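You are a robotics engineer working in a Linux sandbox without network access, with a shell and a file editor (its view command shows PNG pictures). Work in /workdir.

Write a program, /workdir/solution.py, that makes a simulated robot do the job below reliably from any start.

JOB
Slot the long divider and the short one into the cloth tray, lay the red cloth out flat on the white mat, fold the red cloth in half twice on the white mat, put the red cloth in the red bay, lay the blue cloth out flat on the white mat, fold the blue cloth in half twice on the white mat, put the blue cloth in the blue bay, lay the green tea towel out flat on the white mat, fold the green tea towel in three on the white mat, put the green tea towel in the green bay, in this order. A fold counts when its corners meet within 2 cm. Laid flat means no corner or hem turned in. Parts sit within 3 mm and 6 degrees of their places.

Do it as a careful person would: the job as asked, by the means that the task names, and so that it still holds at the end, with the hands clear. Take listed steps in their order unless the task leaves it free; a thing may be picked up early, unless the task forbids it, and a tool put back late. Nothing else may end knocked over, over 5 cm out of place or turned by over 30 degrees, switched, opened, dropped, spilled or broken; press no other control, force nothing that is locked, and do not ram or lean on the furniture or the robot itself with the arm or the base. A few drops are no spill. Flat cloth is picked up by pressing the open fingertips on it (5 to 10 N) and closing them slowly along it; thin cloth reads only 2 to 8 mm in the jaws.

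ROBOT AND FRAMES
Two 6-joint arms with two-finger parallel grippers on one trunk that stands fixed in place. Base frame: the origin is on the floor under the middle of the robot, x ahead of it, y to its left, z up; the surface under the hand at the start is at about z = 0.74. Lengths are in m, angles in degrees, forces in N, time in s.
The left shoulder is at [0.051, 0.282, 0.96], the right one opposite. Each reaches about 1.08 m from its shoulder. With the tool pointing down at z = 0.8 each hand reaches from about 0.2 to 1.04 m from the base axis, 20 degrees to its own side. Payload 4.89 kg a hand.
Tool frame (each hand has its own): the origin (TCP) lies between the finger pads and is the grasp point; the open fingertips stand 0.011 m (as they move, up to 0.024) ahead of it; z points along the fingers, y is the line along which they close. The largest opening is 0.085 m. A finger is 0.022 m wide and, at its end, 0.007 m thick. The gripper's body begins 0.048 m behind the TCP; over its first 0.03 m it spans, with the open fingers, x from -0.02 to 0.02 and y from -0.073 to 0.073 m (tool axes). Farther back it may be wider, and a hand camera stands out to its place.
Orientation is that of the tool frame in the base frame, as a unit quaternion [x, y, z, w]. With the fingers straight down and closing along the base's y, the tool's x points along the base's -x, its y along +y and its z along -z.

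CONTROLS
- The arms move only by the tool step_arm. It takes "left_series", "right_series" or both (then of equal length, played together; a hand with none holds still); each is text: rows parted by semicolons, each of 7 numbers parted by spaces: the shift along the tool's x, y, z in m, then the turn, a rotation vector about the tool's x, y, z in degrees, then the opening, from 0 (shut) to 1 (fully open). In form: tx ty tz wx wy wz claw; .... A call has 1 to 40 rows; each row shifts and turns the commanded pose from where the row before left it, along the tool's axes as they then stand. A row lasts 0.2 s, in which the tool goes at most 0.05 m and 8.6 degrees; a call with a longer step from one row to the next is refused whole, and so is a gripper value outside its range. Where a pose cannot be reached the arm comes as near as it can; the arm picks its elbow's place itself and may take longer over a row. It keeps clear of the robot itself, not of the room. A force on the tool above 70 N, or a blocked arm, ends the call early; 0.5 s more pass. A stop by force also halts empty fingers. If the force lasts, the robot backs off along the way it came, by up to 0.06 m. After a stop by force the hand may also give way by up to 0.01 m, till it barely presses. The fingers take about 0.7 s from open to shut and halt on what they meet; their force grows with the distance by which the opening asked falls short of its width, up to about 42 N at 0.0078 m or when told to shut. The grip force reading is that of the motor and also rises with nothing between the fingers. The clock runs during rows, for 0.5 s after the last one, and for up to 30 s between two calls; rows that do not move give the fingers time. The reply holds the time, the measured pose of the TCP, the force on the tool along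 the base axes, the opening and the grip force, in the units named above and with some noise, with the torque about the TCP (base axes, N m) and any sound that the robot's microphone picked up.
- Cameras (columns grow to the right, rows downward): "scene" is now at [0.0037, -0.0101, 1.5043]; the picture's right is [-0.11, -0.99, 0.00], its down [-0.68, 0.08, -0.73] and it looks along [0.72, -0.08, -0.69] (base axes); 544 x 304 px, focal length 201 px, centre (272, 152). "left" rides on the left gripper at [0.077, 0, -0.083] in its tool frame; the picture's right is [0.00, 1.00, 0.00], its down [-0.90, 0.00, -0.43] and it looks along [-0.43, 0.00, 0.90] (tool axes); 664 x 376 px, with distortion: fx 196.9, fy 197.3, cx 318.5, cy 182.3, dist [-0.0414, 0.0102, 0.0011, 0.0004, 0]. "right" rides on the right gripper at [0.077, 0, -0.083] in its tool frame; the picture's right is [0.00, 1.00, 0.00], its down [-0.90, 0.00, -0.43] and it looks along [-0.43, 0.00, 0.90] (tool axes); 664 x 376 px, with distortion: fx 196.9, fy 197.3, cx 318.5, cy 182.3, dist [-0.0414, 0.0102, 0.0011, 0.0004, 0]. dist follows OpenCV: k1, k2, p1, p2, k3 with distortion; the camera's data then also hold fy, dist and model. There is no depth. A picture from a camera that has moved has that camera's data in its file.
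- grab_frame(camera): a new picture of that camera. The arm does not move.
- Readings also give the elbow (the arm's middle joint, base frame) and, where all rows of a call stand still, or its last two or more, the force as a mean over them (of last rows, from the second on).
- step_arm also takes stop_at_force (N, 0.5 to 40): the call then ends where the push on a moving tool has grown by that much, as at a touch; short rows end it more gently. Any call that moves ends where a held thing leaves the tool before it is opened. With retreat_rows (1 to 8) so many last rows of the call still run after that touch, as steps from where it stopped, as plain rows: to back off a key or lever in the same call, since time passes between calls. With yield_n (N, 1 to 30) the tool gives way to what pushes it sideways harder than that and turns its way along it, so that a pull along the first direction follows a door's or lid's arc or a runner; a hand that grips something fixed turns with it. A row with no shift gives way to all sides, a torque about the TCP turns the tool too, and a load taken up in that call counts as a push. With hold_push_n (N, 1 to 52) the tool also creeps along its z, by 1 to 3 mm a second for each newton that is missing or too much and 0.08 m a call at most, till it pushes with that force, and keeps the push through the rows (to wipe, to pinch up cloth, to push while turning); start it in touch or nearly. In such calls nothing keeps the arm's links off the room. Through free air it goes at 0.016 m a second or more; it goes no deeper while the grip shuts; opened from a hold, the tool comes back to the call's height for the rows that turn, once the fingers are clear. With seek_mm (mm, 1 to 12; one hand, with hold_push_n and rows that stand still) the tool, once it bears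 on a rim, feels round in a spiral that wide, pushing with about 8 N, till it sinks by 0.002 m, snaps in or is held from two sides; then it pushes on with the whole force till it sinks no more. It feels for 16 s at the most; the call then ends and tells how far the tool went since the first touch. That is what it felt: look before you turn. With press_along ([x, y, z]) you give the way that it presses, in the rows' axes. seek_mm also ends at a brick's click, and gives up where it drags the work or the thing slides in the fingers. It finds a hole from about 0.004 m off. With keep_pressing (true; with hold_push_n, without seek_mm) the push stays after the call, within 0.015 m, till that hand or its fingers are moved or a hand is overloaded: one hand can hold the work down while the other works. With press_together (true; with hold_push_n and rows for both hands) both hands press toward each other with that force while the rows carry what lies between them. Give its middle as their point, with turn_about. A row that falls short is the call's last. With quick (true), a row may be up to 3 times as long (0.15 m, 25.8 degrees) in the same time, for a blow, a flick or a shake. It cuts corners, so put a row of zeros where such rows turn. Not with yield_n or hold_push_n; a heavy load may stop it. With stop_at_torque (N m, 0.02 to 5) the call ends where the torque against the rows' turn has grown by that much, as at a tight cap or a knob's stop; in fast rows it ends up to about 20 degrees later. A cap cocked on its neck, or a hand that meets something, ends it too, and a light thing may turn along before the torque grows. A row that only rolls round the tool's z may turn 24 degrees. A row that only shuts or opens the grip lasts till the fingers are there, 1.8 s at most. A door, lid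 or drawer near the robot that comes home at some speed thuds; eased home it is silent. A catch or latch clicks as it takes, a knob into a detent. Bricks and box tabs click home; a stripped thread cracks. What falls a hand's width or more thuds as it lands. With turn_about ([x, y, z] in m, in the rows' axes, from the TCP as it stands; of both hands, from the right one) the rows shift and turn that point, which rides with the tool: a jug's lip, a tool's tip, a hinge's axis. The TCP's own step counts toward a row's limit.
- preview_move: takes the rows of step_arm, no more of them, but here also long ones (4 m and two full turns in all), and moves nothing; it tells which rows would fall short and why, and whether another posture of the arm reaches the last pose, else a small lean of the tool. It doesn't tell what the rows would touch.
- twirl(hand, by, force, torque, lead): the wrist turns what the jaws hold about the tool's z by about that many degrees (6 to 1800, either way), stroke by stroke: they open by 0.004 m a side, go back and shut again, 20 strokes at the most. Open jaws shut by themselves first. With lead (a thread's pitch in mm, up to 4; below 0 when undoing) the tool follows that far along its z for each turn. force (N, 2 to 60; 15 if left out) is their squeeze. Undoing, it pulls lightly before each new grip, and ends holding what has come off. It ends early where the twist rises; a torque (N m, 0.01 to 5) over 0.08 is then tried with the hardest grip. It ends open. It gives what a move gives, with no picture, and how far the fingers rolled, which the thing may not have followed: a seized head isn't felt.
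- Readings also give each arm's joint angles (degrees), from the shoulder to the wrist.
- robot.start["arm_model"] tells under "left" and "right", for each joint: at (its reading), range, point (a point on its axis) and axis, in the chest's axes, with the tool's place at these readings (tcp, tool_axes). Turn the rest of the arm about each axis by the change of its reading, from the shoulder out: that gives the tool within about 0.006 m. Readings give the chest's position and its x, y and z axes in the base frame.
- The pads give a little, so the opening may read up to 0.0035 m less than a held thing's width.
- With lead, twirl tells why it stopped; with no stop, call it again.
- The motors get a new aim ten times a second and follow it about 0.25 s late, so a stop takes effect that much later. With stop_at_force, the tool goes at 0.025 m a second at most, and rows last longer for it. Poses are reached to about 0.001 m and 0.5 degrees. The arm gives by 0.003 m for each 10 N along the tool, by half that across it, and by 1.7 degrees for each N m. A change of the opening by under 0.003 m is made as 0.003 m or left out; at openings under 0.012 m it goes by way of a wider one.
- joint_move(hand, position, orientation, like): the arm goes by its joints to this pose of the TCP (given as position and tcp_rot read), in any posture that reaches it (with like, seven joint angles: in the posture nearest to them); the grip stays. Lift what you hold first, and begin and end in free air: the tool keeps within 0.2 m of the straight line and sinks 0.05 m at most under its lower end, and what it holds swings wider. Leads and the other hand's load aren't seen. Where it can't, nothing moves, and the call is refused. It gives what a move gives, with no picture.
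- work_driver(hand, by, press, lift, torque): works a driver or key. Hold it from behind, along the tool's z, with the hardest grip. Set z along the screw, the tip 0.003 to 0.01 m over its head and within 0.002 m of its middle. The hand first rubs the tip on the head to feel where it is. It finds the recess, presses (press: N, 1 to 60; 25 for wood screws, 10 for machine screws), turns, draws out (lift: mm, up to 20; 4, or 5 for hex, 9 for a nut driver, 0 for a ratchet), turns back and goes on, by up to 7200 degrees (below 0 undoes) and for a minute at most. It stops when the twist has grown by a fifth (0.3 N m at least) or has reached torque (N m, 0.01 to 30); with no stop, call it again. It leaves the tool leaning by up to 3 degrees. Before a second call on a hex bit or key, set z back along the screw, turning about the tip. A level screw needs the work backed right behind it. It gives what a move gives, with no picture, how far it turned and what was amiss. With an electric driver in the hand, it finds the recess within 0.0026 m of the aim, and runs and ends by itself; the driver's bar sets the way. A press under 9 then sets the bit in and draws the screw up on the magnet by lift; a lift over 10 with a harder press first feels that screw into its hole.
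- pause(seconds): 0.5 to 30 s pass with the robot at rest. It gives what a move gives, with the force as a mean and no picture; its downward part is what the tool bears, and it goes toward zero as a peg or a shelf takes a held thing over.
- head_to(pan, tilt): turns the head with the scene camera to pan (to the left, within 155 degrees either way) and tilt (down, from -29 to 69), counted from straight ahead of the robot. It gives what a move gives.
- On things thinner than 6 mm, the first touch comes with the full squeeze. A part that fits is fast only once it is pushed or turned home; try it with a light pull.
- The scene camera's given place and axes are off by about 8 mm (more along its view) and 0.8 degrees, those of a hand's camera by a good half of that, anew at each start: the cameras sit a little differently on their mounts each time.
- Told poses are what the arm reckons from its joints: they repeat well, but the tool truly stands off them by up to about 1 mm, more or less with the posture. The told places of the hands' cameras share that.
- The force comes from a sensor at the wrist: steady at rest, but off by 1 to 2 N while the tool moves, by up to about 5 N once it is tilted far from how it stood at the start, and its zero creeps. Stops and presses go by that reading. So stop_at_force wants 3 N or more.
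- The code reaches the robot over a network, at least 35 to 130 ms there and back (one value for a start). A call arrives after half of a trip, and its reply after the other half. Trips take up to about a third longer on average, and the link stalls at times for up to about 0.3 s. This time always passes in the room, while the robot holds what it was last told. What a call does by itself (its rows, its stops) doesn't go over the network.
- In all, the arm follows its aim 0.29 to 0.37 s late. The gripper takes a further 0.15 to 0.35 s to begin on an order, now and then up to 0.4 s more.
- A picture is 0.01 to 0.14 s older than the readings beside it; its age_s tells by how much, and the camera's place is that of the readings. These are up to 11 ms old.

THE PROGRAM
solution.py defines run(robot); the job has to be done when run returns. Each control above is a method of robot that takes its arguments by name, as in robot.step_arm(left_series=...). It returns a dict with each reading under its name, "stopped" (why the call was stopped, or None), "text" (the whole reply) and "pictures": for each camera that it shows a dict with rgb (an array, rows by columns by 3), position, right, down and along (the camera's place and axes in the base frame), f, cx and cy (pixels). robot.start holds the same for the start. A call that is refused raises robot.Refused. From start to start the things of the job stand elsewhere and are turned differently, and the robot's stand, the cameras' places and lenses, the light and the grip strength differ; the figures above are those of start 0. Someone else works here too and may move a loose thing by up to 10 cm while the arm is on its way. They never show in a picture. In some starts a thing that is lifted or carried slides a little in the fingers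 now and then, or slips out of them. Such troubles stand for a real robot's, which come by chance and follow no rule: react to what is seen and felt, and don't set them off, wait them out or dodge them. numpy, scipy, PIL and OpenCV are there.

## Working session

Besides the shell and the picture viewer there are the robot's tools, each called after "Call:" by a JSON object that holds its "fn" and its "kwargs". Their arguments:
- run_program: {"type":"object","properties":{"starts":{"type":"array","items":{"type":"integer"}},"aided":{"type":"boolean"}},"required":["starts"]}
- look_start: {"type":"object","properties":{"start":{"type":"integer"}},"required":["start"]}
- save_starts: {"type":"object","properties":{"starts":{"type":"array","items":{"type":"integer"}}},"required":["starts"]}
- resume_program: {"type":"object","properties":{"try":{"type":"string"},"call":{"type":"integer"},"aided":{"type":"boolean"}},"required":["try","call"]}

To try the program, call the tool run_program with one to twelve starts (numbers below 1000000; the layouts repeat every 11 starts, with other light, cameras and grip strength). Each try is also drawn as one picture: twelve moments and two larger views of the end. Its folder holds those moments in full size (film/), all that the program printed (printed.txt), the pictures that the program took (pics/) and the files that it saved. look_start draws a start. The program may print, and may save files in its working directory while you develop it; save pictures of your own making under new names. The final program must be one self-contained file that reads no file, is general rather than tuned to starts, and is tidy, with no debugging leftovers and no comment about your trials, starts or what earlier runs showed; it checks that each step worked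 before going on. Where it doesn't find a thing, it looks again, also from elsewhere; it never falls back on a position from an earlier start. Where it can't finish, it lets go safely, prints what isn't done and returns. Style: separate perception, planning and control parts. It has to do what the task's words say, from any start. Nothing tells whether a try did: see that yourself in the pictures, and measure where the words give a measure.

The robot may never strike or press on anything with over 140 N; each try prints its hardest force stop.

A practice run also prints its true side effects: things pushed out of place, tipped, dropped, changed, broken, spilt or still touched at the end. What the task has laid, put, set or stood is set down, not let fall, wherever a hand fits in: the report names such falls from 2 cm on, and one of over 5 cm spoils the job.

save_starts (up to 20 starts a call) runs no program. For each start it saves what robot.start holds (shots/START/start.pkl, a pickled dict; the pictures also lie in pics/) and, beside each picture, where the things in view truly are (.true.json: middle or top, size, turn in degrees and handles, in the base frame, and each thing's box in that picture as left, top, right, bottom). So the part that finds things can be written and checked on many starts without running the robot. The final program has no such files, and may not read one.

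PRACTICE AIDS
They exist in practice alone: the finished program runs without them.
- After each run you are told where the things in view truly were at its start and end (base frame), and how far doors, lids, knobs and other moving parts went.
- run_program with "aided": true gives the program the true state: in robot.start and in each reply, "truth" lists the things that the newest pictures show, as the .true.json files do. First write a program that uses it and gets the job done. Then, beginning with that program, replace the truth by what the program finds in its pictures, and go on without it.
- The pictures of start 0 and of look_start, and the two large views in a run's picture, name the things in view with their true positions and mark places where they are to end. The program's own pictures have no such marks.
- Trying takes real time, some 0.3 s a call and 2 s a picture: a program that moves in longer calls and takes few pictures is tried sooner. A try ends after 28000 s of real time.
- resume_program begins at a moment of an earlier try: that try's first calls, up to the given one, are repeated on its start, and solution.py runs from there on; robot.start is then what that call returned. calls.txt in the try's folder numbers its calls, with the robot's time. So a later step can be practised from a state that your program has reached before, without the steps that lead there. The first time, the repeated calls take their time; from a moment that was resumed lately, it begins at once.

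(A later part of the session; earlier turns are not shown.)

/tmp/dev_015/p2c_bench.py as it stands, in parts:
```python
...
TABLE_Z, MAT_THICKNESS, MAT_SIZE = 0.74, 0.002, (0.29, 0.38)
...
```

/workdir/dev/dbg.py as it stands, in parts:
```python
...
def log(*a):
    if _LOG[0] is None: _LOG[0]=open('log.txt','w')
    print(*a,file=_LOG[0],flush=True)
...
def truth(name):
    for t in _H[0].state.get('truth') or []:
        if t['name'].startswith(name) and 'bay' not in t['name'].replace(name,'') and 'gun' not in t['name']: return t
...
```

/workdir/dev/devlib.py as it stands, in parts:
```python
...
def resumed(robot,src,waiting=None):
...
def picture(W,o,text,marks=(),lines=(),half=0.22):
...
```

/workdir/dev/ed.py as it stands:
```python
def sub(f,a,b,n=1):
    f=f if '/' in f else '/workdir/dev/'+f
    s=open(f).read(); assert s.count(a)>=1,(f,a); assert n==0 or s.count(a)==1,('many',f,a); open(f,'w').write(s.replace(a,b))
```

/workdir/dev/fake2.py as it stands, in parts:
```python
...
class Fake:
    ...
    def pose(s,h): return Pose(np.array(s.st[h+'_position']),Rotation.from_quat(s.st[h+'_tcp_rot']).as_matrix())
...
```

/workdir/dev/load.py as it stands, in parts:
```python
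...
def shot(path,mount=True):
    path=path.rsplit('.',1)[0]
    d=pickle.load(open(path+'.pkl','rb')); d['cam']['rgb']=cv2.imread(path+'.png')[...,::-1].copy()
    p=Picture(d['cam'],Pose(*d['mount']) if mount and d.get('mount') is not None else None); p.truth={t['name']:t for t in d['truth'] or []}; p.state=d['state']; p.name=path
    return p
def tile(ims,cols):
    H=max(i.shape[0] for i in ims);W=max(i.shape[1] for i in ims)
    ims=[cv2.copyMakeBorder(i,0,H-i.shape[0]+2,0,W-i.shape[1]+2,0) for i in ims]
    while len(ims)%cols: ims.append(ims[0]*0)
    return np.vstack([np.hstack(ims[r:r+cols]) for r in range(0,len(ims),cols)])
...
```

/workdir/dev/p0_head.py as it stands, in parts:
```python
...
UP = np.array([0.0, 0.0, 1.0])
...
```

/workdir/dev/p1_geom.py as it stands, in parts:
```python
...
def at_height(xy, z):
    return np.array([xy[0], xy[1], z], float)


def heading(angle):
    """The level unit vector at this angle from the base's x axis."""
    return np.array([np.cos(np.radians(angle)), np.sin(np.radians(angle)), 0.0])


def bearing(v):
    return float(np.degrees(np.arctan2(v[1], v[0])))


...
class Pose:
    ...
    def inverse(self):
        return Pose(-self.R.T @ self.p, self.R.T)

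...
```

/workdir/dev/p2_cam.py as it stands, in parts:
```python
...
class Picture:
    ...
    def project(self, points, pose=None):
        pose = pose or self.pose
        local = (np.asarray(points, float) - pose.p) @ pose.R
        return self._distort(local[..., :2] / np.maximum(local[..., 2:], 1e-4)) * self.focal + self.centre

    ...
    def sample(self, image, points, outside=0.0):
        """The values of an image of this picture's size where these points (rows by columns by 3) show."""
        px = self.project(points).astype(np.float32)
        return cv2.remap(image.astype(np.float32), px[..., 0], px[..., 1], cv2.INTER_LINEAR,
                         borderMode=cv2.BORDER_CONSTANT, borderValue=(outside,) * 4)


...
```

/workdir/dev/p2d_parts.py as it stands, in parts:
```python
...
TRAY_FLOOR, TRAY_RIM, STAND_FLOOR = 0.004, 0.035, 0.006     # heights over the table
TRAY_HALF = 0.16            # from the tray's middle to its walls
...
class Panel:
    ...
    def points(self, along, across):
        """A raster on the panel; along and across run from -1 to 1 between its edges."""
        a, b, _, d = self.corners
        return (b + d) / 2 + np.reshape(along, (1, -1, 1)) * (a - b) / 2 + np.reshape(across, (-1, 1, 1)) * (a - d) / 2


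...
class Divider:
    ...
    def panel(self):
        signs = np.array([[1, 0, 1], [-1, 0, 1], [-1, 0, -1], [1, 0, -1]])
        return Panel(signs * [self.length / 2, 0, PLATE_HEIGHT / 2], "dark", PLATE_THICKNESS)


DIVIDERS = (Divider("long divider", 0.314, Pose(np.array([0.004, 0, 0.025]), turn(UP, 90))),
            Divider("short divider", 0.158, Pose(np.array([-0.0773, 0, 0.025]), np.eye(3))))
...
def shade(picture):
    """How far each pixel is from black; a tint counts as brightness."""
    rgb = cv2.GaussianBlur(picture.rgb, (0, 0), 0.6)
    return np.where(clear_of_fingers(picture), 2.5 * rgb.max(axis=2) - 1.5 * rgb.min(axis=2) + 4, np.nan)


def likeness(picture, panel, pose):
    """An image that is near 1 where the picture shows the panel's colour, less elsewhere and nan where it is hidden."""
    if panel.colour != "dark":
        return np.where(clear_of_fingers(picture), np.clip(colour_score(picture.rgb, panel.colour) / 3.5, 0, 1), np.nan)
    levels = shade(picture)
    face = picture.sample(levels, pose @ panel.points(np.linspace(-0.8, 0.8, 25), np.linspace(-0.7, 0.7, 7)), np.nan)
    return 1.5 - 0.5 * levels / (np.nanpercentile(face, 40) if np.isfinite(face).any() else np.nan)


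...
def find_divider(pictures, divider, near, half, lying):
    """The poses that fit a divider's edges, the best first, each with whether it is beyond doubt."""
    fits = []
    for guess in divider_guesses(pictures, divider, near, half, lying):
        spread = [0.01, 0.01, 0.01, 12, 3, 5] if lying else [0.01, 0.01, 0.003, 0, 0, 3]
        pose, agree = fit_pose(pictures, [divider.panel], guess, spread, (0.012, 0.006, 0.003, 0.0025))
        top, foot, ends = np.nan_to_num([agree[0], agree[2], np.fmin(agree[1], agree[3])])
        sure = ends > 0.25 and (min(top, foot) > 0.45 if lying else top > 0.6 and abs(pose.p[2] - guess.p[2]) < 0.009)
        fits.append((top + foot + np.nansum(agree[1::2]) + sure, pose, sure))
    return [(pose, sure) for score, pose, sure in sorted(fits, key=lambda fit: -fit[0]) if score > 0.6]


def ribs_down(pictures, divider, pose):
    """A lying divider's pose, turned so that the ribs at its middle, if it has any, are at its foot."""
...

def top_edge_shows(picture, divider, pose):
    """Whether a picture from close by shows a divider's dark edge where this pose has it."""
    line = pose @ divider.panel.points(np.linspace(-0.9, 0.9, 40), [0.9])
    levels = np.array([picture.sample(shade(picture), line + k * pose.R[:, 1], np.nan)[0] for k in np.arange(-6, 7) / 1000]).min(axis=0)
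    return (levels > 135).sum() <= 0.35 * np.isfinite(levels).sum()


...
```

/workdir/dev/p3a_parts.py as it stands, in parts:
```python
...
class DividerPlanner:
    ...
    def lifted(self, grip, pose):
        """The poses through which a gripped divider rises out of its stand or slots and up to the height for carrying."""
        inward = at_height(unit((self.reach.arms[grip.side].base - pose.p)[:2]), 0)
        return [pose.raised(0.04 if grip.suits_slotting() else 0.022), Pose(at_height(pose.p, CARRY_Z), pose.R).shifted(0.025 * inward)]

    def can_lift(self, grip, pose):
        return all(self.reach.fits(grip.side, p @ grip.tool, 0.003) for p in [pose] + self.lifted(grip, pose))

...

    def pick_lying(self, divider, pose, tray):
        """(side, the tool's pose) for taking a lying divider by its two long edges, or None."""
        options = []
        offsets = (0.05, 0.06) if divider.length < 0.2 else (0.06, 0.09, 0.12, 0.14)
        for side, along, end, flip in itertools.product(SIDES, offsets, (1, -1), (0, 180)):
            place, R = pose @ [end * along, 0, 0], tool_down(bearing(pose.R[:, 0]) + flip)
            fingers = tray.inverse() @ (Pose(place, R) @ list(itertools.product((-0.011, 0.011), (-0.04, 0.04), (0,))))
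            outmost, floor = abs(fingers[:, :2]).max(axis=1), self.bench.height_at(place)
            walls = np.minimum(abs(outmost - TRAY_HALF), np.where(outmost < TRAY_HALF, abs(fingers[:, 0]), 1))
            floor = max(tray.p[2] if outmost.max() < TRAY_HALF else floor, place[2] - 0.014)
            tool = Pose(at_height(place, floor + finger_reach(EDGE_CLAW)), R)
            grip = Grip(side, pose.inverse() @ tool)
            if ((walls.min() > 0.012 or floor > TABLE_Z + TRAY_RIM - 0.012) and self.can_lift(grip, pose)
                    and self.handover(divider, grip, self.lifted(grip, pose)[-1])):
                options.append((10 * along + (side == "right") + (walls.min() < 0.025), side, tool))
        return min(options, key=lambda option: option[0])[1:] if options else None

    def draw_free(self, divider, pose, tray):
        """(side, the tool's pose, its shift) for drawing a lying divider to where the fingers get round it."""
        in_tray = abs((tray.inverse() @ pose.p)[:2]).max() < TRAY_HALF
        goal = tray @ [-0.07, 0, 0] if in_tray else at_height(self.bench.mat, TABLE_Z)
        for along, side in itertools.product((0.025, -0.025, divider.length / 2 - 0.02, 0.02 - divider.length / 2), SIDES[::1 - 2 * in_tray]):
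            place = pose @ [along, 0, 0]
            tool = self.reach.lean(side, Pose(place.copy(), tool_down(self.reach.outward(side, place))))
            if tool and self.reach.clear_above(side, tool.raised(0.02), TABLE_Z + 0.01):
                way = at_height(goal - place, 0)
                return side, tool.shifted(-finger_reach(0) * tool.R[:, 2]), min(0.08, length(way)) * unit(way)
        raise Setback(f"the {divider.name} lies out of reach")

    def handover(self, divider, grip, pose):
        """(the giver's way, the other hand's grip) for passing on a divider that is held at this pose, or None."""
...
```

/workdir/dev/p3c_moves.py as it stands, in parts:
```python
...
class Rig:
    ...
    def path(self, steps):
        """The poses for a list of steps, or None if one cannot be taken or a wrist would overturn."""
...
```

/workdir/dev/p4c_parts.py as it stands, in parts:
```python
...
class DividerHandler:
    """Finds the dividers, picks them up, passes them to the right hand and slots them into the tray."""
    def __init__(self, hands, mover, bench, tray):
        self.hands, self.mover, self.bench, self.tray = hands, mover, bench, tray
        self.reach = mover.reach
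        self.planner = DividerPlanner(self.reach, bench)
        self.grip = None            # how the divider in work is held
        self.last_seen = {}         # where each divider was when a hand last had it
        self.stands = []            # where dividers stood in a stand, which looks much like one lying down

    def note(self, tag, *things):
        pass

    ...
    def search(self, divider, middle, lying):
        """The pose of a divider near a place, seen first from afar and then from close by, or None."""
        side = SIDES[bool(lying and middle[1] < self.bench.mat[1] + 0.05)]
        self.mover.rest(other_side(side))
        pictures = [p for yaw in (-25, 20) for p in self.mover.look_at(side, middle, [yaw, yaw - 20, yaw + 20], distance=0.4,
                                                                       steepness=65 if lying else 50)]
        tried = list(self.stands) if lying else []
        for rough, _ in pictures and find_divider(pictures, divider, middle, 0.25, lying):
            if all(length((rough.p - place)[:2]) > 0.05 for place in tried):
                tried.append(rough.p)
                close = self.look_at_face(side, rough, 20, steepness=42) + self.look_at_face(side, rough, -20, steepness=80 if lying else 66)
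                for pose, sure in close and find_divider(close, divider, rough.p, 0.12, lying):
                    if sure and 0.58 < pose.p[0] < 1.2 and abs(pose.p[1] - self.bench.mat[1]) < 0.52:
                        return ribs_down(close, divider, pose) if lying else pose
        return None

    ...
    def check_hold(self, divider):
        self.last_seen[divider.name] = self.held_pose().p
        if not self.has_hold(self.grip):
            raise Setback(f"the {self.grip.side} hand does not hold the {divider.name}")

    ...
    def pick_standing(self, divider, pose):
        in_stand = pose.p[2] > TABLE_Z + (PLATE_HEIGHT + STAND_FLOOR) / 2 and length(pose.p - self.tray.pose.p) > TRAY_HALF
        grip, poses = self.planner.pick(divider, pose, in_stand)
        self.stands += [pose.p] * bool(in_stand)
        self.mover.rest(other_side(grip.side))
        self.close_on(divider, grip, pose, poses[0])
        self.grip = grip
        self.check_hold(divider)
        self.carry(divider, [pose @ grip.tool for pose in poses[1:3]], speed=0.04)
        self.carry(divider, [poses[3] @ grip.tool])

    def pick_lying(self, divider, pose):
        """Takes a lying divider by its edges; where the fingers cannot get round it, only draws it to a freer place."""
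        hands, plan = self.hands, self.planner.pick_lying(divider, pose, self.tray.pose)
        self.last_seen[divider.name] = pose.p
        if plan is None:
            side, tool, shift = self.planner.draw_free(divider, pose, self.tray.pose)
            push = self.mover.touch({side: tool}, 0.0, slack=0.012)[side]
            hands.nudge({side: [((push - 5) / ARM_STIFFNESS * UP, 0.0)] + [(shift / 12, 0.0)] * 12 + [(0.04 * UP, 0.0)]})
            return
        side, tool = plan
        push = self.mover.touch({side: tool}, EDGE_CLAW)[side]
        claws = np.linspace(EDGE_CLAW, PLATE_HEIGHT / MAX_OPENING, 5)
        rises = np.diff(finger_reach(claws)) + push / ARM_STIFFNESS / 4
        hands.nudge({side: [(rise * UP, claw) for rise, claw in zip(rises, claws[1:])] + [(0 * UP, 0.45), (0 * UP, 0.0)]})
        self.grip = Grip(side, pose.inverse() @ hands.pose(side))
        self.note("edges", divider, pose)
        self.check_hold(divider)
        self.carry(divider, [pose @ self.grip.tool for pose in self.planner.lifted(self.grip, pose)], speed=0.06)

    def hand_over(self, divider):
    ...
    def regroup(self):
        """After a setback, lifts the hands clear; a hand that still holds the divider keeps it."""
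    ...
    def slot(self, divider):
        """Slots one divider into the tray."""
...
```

View /workdir/v/a.png

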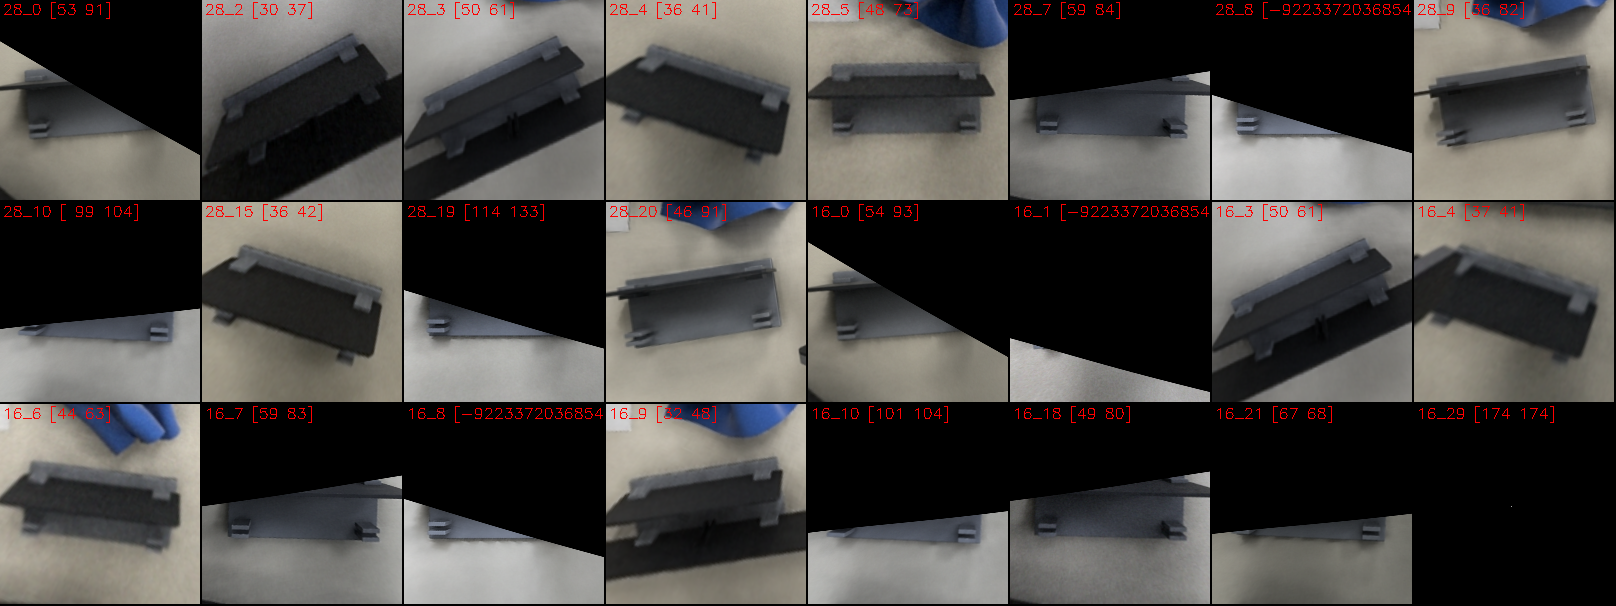

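```bash
cd /workdir; cat > /tmp/e2.py <<'EOF'
exec(open('/workdir/dev/ed.py').read())
f='dev/p2d_parts.py'
sub(f,'''    levels = shade(picture)
    face = picture.sample(levels, pose @ panel.points(np.linspace(-0.8, 0.8, 25), np.linspace(-0.7, 0.7, 7)), np.nan)
    return 1.5 - 0.5 * levels / (np.nanpercentile(face, 40) if np.isfinite(face).any() else np.nan)
''','''    return 1.5 - 0.5 * shade(picture) / np.maximum(face_shade(picture, panel, pose), 34)
''')
sub(f,'''def likeness(picture, panel, pose):''','''def face_shade(picture, panel, pose):
    face = picture.sample(shade(picture), pose @ panel.points(np.linspace(-0.8, 0.8, 25), np.linspace(-0.7, 0.7, 7)), np.nan)
    return np.nanpercentile(face, 40) if np.isfinite(face).any() else np.nan


def likeness(picture, panel, pose):''')
sub(f,'''        sure = ends > 0.25 and (min(top, foot) > 0.45 if lying else top > 0.6 and abs(pose.p[2] - guess.p[2]) < 0.009)
''','''        if lying:       # the grey stand is of much the same size as a lying divider
            sure = ends > 0.25 and min(top, foot) > 0.45 and any(face_shade(p, divider.panel, pose) < 76 for p in pictures)
        else:
            sure = ends > 0.25 and top > 0.6 and abs(pose.p[2] - guess.p[2]) < 0.009
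''')
sub(f,'''def top_edge_shows(''','''def shows_bare(pictures, points):
    """Whether the pictures show the bright table or mat at these places, and no thing."""
    return np.max([p.sample(p.rgb.min(axis=2), points[None]) for p in pictures], axis=0).min() > 112


def top_edge_shows(''')
f='dev/p3a_parts.py'
sub(f,'''    def pick_lying(self, divider, pose, tray):
        """(side, the tool's pose) for taking a lying divider by its two long edges, or None."""''','''    def pick_lying(self, divider, pose, tray, is_bare):
        """(side, the tool's pose) for taking a lying divider by its two long edges, or None; is_bare judges places on the table."""''')
sub(f,'''            fingers = tray.inverse() @ (Pose(place, R) @ list(itertools.product((-0.011, 0.011), (-0.04, 0.04), (0,))))
            outmost, floor''','''            tips = Pose(place, R) @ list(itertools.product((-0.011, 0.011), (-0.04, -0.033, 0.033, 0.04), (0,)))
            fingers = tray.inverse() @ tips
            outmost, floor''')
sub(f,'''            if ((walls.min() > 0.012 or floor > TABLE_Z + TRAY_RIM - 0.012) and self.can_lift(grip, pose)
                    and self.handover(divider, grip, self.lifted(grip, pose)[-1])):''','''            room = floor > TABLE_Z + TRAY_RIM - 0.012 or (walls.min() > 0.012 and (outmost.max() < TRAY_HALF or is_bare(tips)))
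            if room and self.can_lift(grip, pose) and self.handover(divider, grip, self.lifted(grip, pose)[-1]):''')
sub(f,'''    def draw_free(self, divider, pose, tray):
        """(side, the tool's pose, its shift) for drawing a lying divider to where the fingers get round it."""''','''    def draw_free(self, divider, pose, tray, lengthwise):
        """(side, the tool's pose, its shift) for drawing a lying divider to where the fingers get round it.

        Drawn lengthwise, it slips past what lies beside it.
        """''')
sub(f,'''                way = at_height(goal - place, 0)
''','''                way = at_height(goal - place, 0)
                if lengthwise and not in_tray:
                    way = heading(bearing(pose.R[:, 0])) * np.sign(way @ pose.R[:, 0])
''')
f='dev/p4c_parts.py'
sub(f,'''        self.stands = []            # where dividers stood in a stand, which looks much like one lying down
''','''        self.pictures = []          # the newest close pictures of a divider that is in no hand
        self.draws = 0              # how often a lying divider has been drawn aside; -1 after a grip on it has failed
''')
sub(f,'''        tried = list(self.stands) if lying else []
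''','''        tried = []
''')
sub(f,'''                        return ribs_down(''','''                        self.pictures = close
                        return ribs_down(''')
sub(f,'''        self.stands += [pose.p] * bool(in_stand)
''','')
sub(f,'''        hands, plan = self.hands, self.planner.pick_lying(divider, pose, self.tray.pose)
        self.last_seen[divider.name] = pose.p
        if plan is None:
            side, tool, shift = self.planner.draw_free(divider, pose, self.tray.pose)
''','''        hands, tray = self.hands, self.tray.pose
        plan = self.draws >= 0 and self.planner.pick_lying(
            divider, pose, tray, lambda places: self.draws > 2 or shows_bare(self.pictures, places))
        self.last_seen[divider.name] = pose.p
        if not plan:
            side, tool, shift = self.planner.draw_free(divider, pose, tray, lengthwise=self.draws < 1)
            self.draws = max(self.draws, 0) + 1
''')
sub(f,'''        side, tool = plan
        push''','''        (side, tool), self.draws = plan, -1
        push''')
sub(f,'''+ [(0 * UP, 0.45), (0 * UP, 0.0)]})''','''+ [(0 * UP, 0.43)] * 4})''')
sub(f,'''        self.note("edges", divider, pose)
        self.check_hold(divider)
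''','''        self.note("edges", divider, pose)
        self.check_hold(divider)
        self.draws = 0
''')
EOF
python3 /tmp/e2.py; dev/build.sh; python3 /tmp/t5.py | head -4; cat > dev/x18.py <<'EOF'
def run(robot):
    W=resumed(robot,'028_start3'); P=DividerHandler(W.hands,W.mover,W.bench,W.tray)
    P.last_seen['short divider']=np.array([0.94,0.18,0.86]); P.regroup()
    try: P.slot(DIVIDERS[1])
    except Exception: log(traceback.format_exc())
    log('real',time.time()-_T0)
EOF
dev/build.sh dev/dbg.py dev/devlib.py dev/x18.py; grep -n '^10[0-4]\b\|^ *10[0-4]' runs/028_start3/calls.txt | cut -c1-150
```

```text
2525 solution.py
[1.031, 0.042, 0.771] -63.0
[1.03  0.044 0.768] 116.99999999988297 [1.029 0.043 0.771] 117.4367403006433 [1.    1.    0.559 1.   ]
[1.045 0.041 0.768] 116.99999999988297 [1.029 0.043 0.771] 117.43667736987992 [1.    1.    0.559 1.   ]
[1.033 0.029 0.768] 116.99999999988297 [1.029 0.043 0.771] 117.43663150305827 [1.    1.    0.559 1.   ]
2663 solution.py
100:100 201.6 s step_arm
101:101 203.6 s step_arm
102:102 204.9 s step_arm
103:103 206.9 s step_arm
104:104 208.3 s step_arm
```

Call:
{"fn": "resume_program", "kwargs": {"try": "028_start3", "call": 102, "aided": true}}

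```text
start 3: the program ran to its end; ended at 991 s after 411 calls; force stops 0; side effects: none; picture: runs/029_start3/film.png
truly, at the start (base frame, m): long divider middle [1.009, 0.194, 0.771], turned -65.0 degrees; short divider middle [0.969, 0.175, 0.771], turned -65.0 degrees; red cloth middle [0.712, 0.169, 0.758], its own corners [[0.68, 0.255, 0.741], [0.686, 0.144, 0.749], [0.688, 0.086, 0.743], [0.794, 0.113, 0.741]], 29% lying open; white mat top [0.74, -0.08, 0.742], turned -90.0 degrees; red bay top [0.692, -0.37, 0.744], turned -90.0 degrees; blue cloth middle [0.818, 0.21, 0.755], its own corners [[0.849, 0.194, 0.741], [0.799, 0.12, 0.764], [0.832, 0.149, 0.747], [0.861, 0.31, 0.741]], 31% lying open; blue bay top [0.692, -0.53, 0.744], turned -90.0 degrees; green tea towel middle [0.708, 0.374, 0.757], its own corners [[0.766, 0.448, 0.751], [0.744, 0.371, 0.741], [0.687, 0.29, 0.745], [0.659, 0.414, 0.741]], 21% lying open; red tape gun middle [0.764, 0.554, 0.769], turned 10.0 degrees
truly, at the end (base frame, m): long divider middle [0.774, -0.449, 0.769], turned 90.0 degrees; short divider middle [0.91, 0.015, 0.741], turned -90.0 degrees; red cloth middle [0.712, 0.169, 0.758], its own corners [[0.68, 0.255, 0.741], [0.686, 0.144, 0.749], [0.688, 0.086, 0.743], [0.794, 0.113, 0.741]], 29% lying open; white mat top [0.74, -0.08, 0.742], turned -90.0 degrees; red bay top [0.693, -0.37, 0.744], turned -90.0 degrees; blue cloth middle [0.819, 0.208, 0.755], its own corners [[0.849, 0.193, 0.741], [0.799, 0.12, 0.764], [0.83, 0.141, 0.747], [0.865, 0.305, 0.741]], 32% lying open; blue bay top [0.693, -0.53, 0.744], turned -90.0 degrees; green tea towel middle [0.708, 0.374, 0.757], its own corners [[0.766, 0.448, 0.751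], [0.744, 0.371, 0.741], [0.687, 0.29, 0.745], [0.659, 0.414, 0.741]], 21% lying open; green bay top [0.852, -0.45, 0.744], turned -90.0 degrees; divider stand middle [0.989, 0.184, 0.751], turned -65.0 degrees; cloth tray middle [0.77, -0.45, 0.757], turned -90.0 degrees
truly, parts that move: brown carton right top flap turns from 90 (shut) to 0 (open) degrees: -0 at the start, -0 to -0 on the way, -0 at the end
```

```bash
cd /workdir; r=$(ls -d runs/* | tail -1); echo $r; grep -a -v grab_frame $r/log.txt | grep -a -v 'o=0.085\|o=0.0847' | cut -c1-190 | head -60
```

```text
runs/029_start3
[1] step_arm  2s t=206.9 l:[0.901 0.276 0.923] o=0.0258 F=[0.8, -0.3, 0.3]  
[28] step_arm  2s t=259.2 l:[0.907 0.204 0.795] o=0.0 F=[-0.1, -0.2, 0.3]  
[29] step_arm  1s t=261.0 l:[0.907 0.206 0.782] o=0.0 F=[0.2, -0.8, 0.2]  
[30] step_arm  1s t=262.7 l:[0.907 0.206 0.781] o=0.0 F=[0.3, -0.7, 0.4]  
[31] step_arm  1s t=264.5 l:[0.907 0.206 0.78 ] o=0.0 F=[0.2, -0.7, 0.3]  
[32] step_arm  1s t=266.3 l:[0.907 0.206 0.779] o=0.0 F=[0.2, -0.8, 0.3]  
[33] step_arm  1s t=268.1 l:[0.907 0.206 0.778] o=0.0 F=[0.2, -0.5, 0.4]  
[34] step_arm  1s t=269.8 l:[0.907 0.206 0.777] o=0.0 F=[0.4, -0.6, 0.3]  
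[35] step_arm  1s t=271.6 l:[0.907 0.206 0.776] o=0.0 F=[0.0, -0.5, -0.2]  
[36] step_arm  2s t=273.4 l:[0.907 0.206 0.775] o=0.0 F=[0.0, -0.5, 0.0]  
[37] step_arm  1s t=275.1 l:[0.907 0.206 0.774] o=0.0 F=[0.1, -0.3, 0.2]  
[38] step_arm  1s t=276.9 l:[0.907 0.205 0.774] o=0.0 F=[0.1, -0.5, 0.2]  
[39] step_arm  2s t=278.7 l:[0.907 0.206 0.773] o=0.0 F=[0.3, -0.4, 0.0]  
[40] step_arm  1s t=280.5 l:[0.907 0.206 0.772] o=0.0 F=[0.5, -0.6, 0.2]  
[41] step_arm  1s t=282.2 l:[0.907 0.206 0.77 ] o=0.0 F=[0.1, -0.6, 0.1]  
[42] step_arm  1s t=284.0 l:[0.907 0.206 0.77 ] o=0.0 F=[0.1, -0.5, -0.1]  
[43] step_arm  3s t=285.8 l:[0.907 0.206 0.769] o=0.0 F=[0.4, -0.7, 0.6]  
[44] step_arm  3s t=287.6 l:[0.907 0.205 0.768] o=0.0 F=[0.7, -0.9, 2.5]  
[45] step_arm  10s t=291.3 l:[0.938 0.133 0.807] o=0.0 F=[-0.1, 0.0, 0.0]  
[65] step_arm  3s t=325.4 l:[0.938 0.139 0.79 ] o=0.0 F=[0.1, -0.4, -0.1]  
[66] step_arm  2s t=327.1 l:[0.938 0.139 0.778] o=0.0 F=[0.3, -0.2, -0.4]  
[67] step_arm  2s t=328.9 l:[0.938 0.139 0.777] o=0.0 F=[0.3, 0.1, -0.4]  
[68] step_arm  2s t=330.7 l:[0.938 0.139 0.776] o=0.0 F=[0.5, 0.1, -0.2]  
[69] step_arm  1s t=332.5 l:[0.939 0.139 0.775] o=0.0 F=[0.5, -0.3, -0.3]  
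[70] step_arm  1s t=334.2 l:[0.939 0.139 0.774] o=0.0 F=[0.7, -0.2, -0.2]  
[71] step_arm  1s t=336.0 l:[0.939 0.139 0.773] o=0.0 F=[0.6, -0.3, -0.2]  
[72] step_arm  2s t=337.8 l:[0.938 0.139 0.772] o=0.0 F=[0.5, -0.1, -0.2]  
[73] step_arm  1s t=339.6 l:[0.938 0.139 0.771] o=0.0 F=[1.1, -0.5, -0.4]  
[74] step_arm  2s t=341.4 l:[0.938 0.139 0.77 ] o=0.0 F=[0.8, -0.2, -0.4]  
[75] step_arm  2s t=343.1 l:[0.939 0.139 0.769] o=0.0 F=[0.3, -0.4, -0.3]  
[76] step_arm  1s t=344.9 l:[0.938 0.139 0.769] o=0.0 F=[0.3, -0.4, -0.2]  
[77] step_arm  2s t=346.7 l:[0.938 0.139 0.768] o=0.0 F=[0.6, -0.1, 1.1]  
[78] step_arm  4s t=350.2 l:[0.885 0.079 0.806] o=0.0 F=[-0.2, -0.1, -0.3]  
[98] step_arm  3s t=386.4 l:[0.902 0.13  0.77 ] o=0.0654 F=[0.4, -0.5, -0.3]  
[99] step_arm  1s t=388.2 l:[0.903 0.131 0.76 ] o=0.0657 F=[0.5, -0.1, 2.5]  
[100] step_arm  2s t=391.2 l:[0.907 0.134 0.766] o=0.0388 F=[11.6, 6.0, 5.3]  
  DIV setback short divider the left hand does not hold the short divider
[101] step_arm  2s t=394.3 l:[0.902 0.13  0.812] o=0.0642 F=[-0.1, -0.5, -0.1]  
[122] step_arm  2s t=432.1 l:[0.913 0.109 0.79 ] o=0.0 F=[0.1, -0.2, 0.1]  
[123] step_arm  1s t=433.9 l:[0.913 0.11  0.778] o=0.0 F=[0.0, -0.5, -0.2]  
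[124] step_arm  1s t=435.7 l:[0.913 0.11  0.777] o=0.0 F=[0.1, -0.3, -0.1]  
[125] step_arm  1s t=437.5 l:[0.913 0.11  0.776] o=0.0 F=[0.1, -0.3, -0.2]  
[126] step_arm  1s t=439.2 l:[0.913 0.11  0.775] o=0.0 F=[0.0, -0.3, -0.5]  
[127] step_arm  1s t=441.0 l:[0.913 0.11  0.774] o=0.0 F=[0.0, 0.0, -0.2]  
[128] step_arm  1s t=442.8 l:[0.913 0.11  0.773] o=0.0 F=[0.0, 0.0, -0.1]  
[129] step_arm  1s t=444.6 l:[0.913 0.11  0.772] o=0.0 F=[-0.1, -0.3, 0.1]  
[130] step_arm  1s t=446.3 l:[0.913 0.11  0.771] o=0.0 F=[-0.1, -0.5, -0.3]  
[131] step_arm  1s t=448.1 l:[0.913 0.11  0.77 ] o=0.0 F=[0.4, -0.3, -0.4]  
[132] step_arm  3s t=449.9 l:[0.913 0.11  0.769] o=0.0 F=[0.4, 0.0, -0.2]  
[133] step_arm  1s t=451.6 l:[0.913 0.11  0.768] o=0.0 F=[0.3, 0.2, 0.2]  
[134] step_arm  1s t=453.4 l:[0.913 0.11  0.767] o=0.0 F=[0.4, 0.3, 0.7]  
[135] step_arm  2s t=455.2 l:[0.913 0.11  0.767] o=0.0 F=[0.5, 0.2, 2.8]  
[136] step_arm  2s t=457.2 l:[0.924 0.086 0.767] o=0.0 F=[0.9, 1.4, 4.1] left hand out of reach, approached as far as the arm can: row 6 (row 6: joint 3 at its end (1 is at the shoulder); sh
[156] step_arm  3s t=494.9 l:[0.913 0.109 0.769] o=0.065 F=[0.4, -0.3, -0.1]  
[157] step_arm  2s t=496.7 l:[0.913 0.109 0.76 ] o=0.0654 F=[0.3, 0.7, 3.5]  
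[158] step_arm  4s t=500.5 l:[0.917 0.111 0.766] o=0.0384 F=[8.6, 3.0, 3.7]  
  DIV setback short divider the left hand does not hold the short divider
[159] step_arm  3s t=503.3 l:[0.914 0.108 0.812] o=0.0642 F=[-0.2, -0.4, 0.0]  
[180] step_arm  2s t=539.3 l:[0.94  0.044 0.789] o=0.0 F=[1.0, 0.0, -0.5]  
[181] step_arm  1s t=541.0 l:[0.941 0.043 0.777] o=0.0 F=[1.1, -0.2, -0.9]  
```

```bash
cd /workdir; cat > /tmp/t8.py <<'EOF'
exec(open('/workdir/dev/load.py').read())
r='runs/029_start3/'
fs=sorted(glob.glob(r+'g*.png')); ims=[]
for lim in (97,155):
    close=[shot(f) for f in fs if int(os.path.basename(f)[1:5])<lim][-2:]
    D=DIVIDERS[1]; t=close[-1].truth['short divider']; print(t, close[-1].truth['divider stand'])
    for pose,sure in find_divider(close,D,np.array(t['centre']),0.12,True): print(pose.p,bearing(pose.R[:,0]),pose.R[:,1],sure)
    pose=find_divider(close,D,np.array(t['centre']),0.12,True)[0][0]
    for p in close:
        im=(255*(np.clip(p.rgb,0,255)/255)**0.7).astype(np.uint8)[...,::-1].copy()
        for q in p.project(pose@D.panel.corners): cv2.circle(im,tuple(int(v) for v in q),3,(0,0,255),1)
        ims.append(im)
cv2.imwrite('v/a.png',tile(ims,2))
EOF
python3 /tmp/t8.py; grep -a -B3 -A3 'edges' runs/016_start*/log.txt | cut -c1-200 | head -40
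```

```text
{'name': 'short divider', 'centre': [0.923, 0.084, 0.741], 'size': [0.158, 0.003, 0.05], 'yaw': -67.0, 'tilt': 90, 'foot_top_z': [0.74, 0.743]} {'name': 'divider stand', 'centre': [0.989, 0.184, 0.751], 'size': [0.15, 0.07, 0.022], 'yaw': -65.0, 'tilt': 0, 'foot_top_z': [0.74, 0.762]}
[0.922 0.085 0.743] 113.21142086421696 [-0.009 -0.002  1.   ] True
[0.922 0.085 0.743] 113.22690328245109 [-0.009 -0.002  1.   ] True
[0.922 0.085 0.743] 113.23900758014028 [-0.009 -0.002  1.   ] True
{'name': 'short divider', 'centre': [0.936, 0.062, 0.741], 'size': [0.158, 0.003, 0.05], 'yaw': -64.0, 'tilt': 90, 'foot_top_z': [0.74, 0.743]} {'name': 'divider stand', 'centre': [0.989, 0.184, 0.751], 'size': [0.15, 0.07, 0.022], 'yaw': -65.0, 'tilt': 0, 'foot_top_z': [0.74, 0.762]}
[0.935 0.063 0.742] 115.70741766627832 [0.002 0.003 1.   ] True
[0.935 0.063 0.742] 115.7081482278106 [0.002 0.003 1.   ] True
[0.935 0.063 0.742] 115.68484674571789 [0.002 0.003 1.   ] True
runs/016_start1/log.txt-[271] step_arm  1s t=502.3 l:[0.785 0.005 0.76 ] o=0.0649 F=[-0.9, 0.6, -0.2]  
runs/016_start1/log.txt-[272] step_arm  1s t=504.0 l:[0.785 0.005 0.76 ] o=0.0651 F=[-1.3, 0.7, 2.2]  
runs/016_start1/log.txt-[273] step_arm  3s t=507.4 l:[0.785 0.005 0.763] o=0.05 F=[-0.9, 0.4, 2.6]  
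runs/016_start1/log.txt:    * edges short divider [ 0.787 -0.045  0.744] err [ 0.7  1.4 -0.4] yaw -0.4 pitch -0.1 up -0.00 true [0.787, -0.046, 0.743] -87.0 90
runs/016_start1/log.txt-[274] step_arm  3s t=510.7 l:[0.764 0.018 0.883] o=0.05 F=[-0.6, 1.3, -0.3]  
runs/016_start1/log.txt-[275] step_arm  1s t=511.6 r:[ 0.48 -0.36  1.02] o=0.0853 F=[-0.6, 0.1, 0.2]  
runs/016_start1/log.txt-[276] step_arm  2s t=514.3 l:[ 0.785 -0.086  0.88 ] o=0.0225 F=[-2.3, -2.0, 1.7] heard: thud | stopped in row 11 (left hand): the held thing left the tool; the commanded pose i
--
runs/016_start1/log.txt-[291] step_arm  1s t=547.1 l:[ 0.719 -0.179  0.76 ] o=0.0649 F=[-1.0, 0.7, 0.5]  
runs/016_start1/log.txt-[292] step_arm  1s t=548.8 l:[ 0.719 -0.179  0.76 ] o=0.0649 F=[-1.2, 1.3, 2.5]  
runs/016_start1/log.txt-[293] step_arm  2s t=551.7 l:[ 0.719 -0.178  0.763] o=0.05 F=[-0.7, 1.1, 2.9]  
runs/016_start1/log.txt:    * edges short divider [ 0.769 -0.176  0.742] err [ 0.1 -0.9  0.3] yaw 0.5 pitch 0.1 up -0.01 true [0.769, -0.176, 0.743] -178.0 90
runs/016_start1/log.txt-[294] step_arm  3s t=555.0 l:[ 0.699 -0.162  0.885] o=0.05 F=[-1.4, -0.2, -0.4]  
runs/016_start1/log.txt-[295] step_arm  1s t=555.9 r:[ 0.48  -0.361  1.02 ] o=0.0853 F=[-0.6, -0.3, 0.2]  
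runs/016_start1/log.txt-[296] step_arm  2s t=558.2 l:[ 0.697 -0.102  0.88 ] o=0.05 F=[-1.6, -1.6, 2.0]  
--
runs/016_start10/log.txt-[149] step_arm  1s t=266.2 l:[ 0.834 -0.069  0.76 ] o=0.0651 F=[0.1, 0.4, 0.9]  
runs/016_start10/log.txt-[150] step_arm  1s t=267.9 l:[ 0.834 -0.069  0.76 ] o=0.0651 F=[0.1, 0.4, 2.8]  
runs/016_start10/log.txt-[151] step_arm  5s t=275.2 l:[ 0.834 -0.069  0.763] o=0.05 F=[-0.7, 1.5, 3.1]  
runs/016_start10/log.txt:    * edges long divider [ 0.788 -0.031  0.747] err [ 1.4 -1.7  0.2] yaw -0.2 pitch -0.0 up -0.04 true [0.787, -0.03, 0.749] 140.0 90
runs/016_start10/log.txt-[152] step_arm  3s t=278.4 l:[ 0.813 -0.056  0.88 ] o=0.05 F=[0.4, 0.1, -0.4]  
runs/016_start10/log.txt-[153] step_arm  1s t=279.3 r:[ 0.48 -0.36  1.02] o=0.0853 F=[0.0, -0.2, -0.4]  
runs/016_start10/log.txt-[154] step_arm  3s t=282.7 l:[ 0.795 -0.053  0.875] o=0.05 F=[1.0, -0.1, 0.5]  
--
runs/016_start10/log.txt-[227] step_arm  7s t=420.7 l:[0.848 0.178 0.772] o=0.0651 F=[0.3, 0.5, 1.1]  
runs/016_start10/log.txt-[228] step_arm  6s t=422.4 l:[0.848 0.178 0.765] o=0.0659 F=[-1.5, 1.2, 9.5]  
runs/016_start10/log.txt-[229] step_arm  9s t=424.6 l:[0.848 0.178 0.769] o=0.05 F=[-0.8, 0.0, 6.1]  
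runs/016_start10/log.txt:    * edges short divider [0.839 0.129 0.753] err [1.8 2.2 0.1] yaw 0.6 pitch 3.2 up -0.25 true [0.838, 0.127, 0.751] -101.0 87
runs/016_start10/log.txt-[230] step_arm  6s t=427.6 l:[0.823 0.187 0.877] o=0.05 F=[0.1, 0.3, -0.8]  
runs/016_start10/log.txt-[231] step_arm  1s t=428.5 r:[ 0.48 -0.36  1.02] o=0.0853 F=[0.0, 0.5, 0.3]  
runs/016_start10/log.txt-[232] step_arm  4s t=432.5 l:[ 0.786 -0.056  0.873] o=0.05 F=[0.9, 0.3, 0.2]  
--
runs/016_start3/log.txt-[79] step_arm  1s t=158.6 l:[ 0.698 -0.222  0.76 ] o=0.065 F=[0.0, -0.5, 0.4]  
runs/016_start3/log.txt-[80] step_arm  1s t=160.3 l:[ 0.698 -0.222  0.76 ] o=0.065 F=[-0.5, 0.2, 2.4]  
runs/016_start3/log.txt-[81] step_arm  2s t=163.6 l:[ 0.698 -0.223  0.764] o=0.0505 F=[-0.7, 0.2, 2.4]  
runs/016_start3/log.txt:    * edges long divider [ 0.754 -0.202  0.747] err [ 0.2 -1.6 -0.1] yaw 0.7 pitch 0.0 up -0.02 true [0.754, -0.202, 0.749] -160.0 90
runs/016_start3/log.txt-[82] step_arm  3s t=167.0 l:[ 0.679 -0.207  0.88 ] o=0.0502 F=[0.1, -0.7, -0.8]  
runs/016_start3/log.txt-[83] step_arm  1s t=167.9 r:[ 0.48 -0.36  1.02] o=0.0851 F=[0.7, 1.0, 0.3]  
runs/016_start3/log.txt-[84] step_arm  2s t=170.9 l:[ 0.685 -0.052  0.877] o=0.0502 F=[0.0, -0.1, 1.6]  
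--
```

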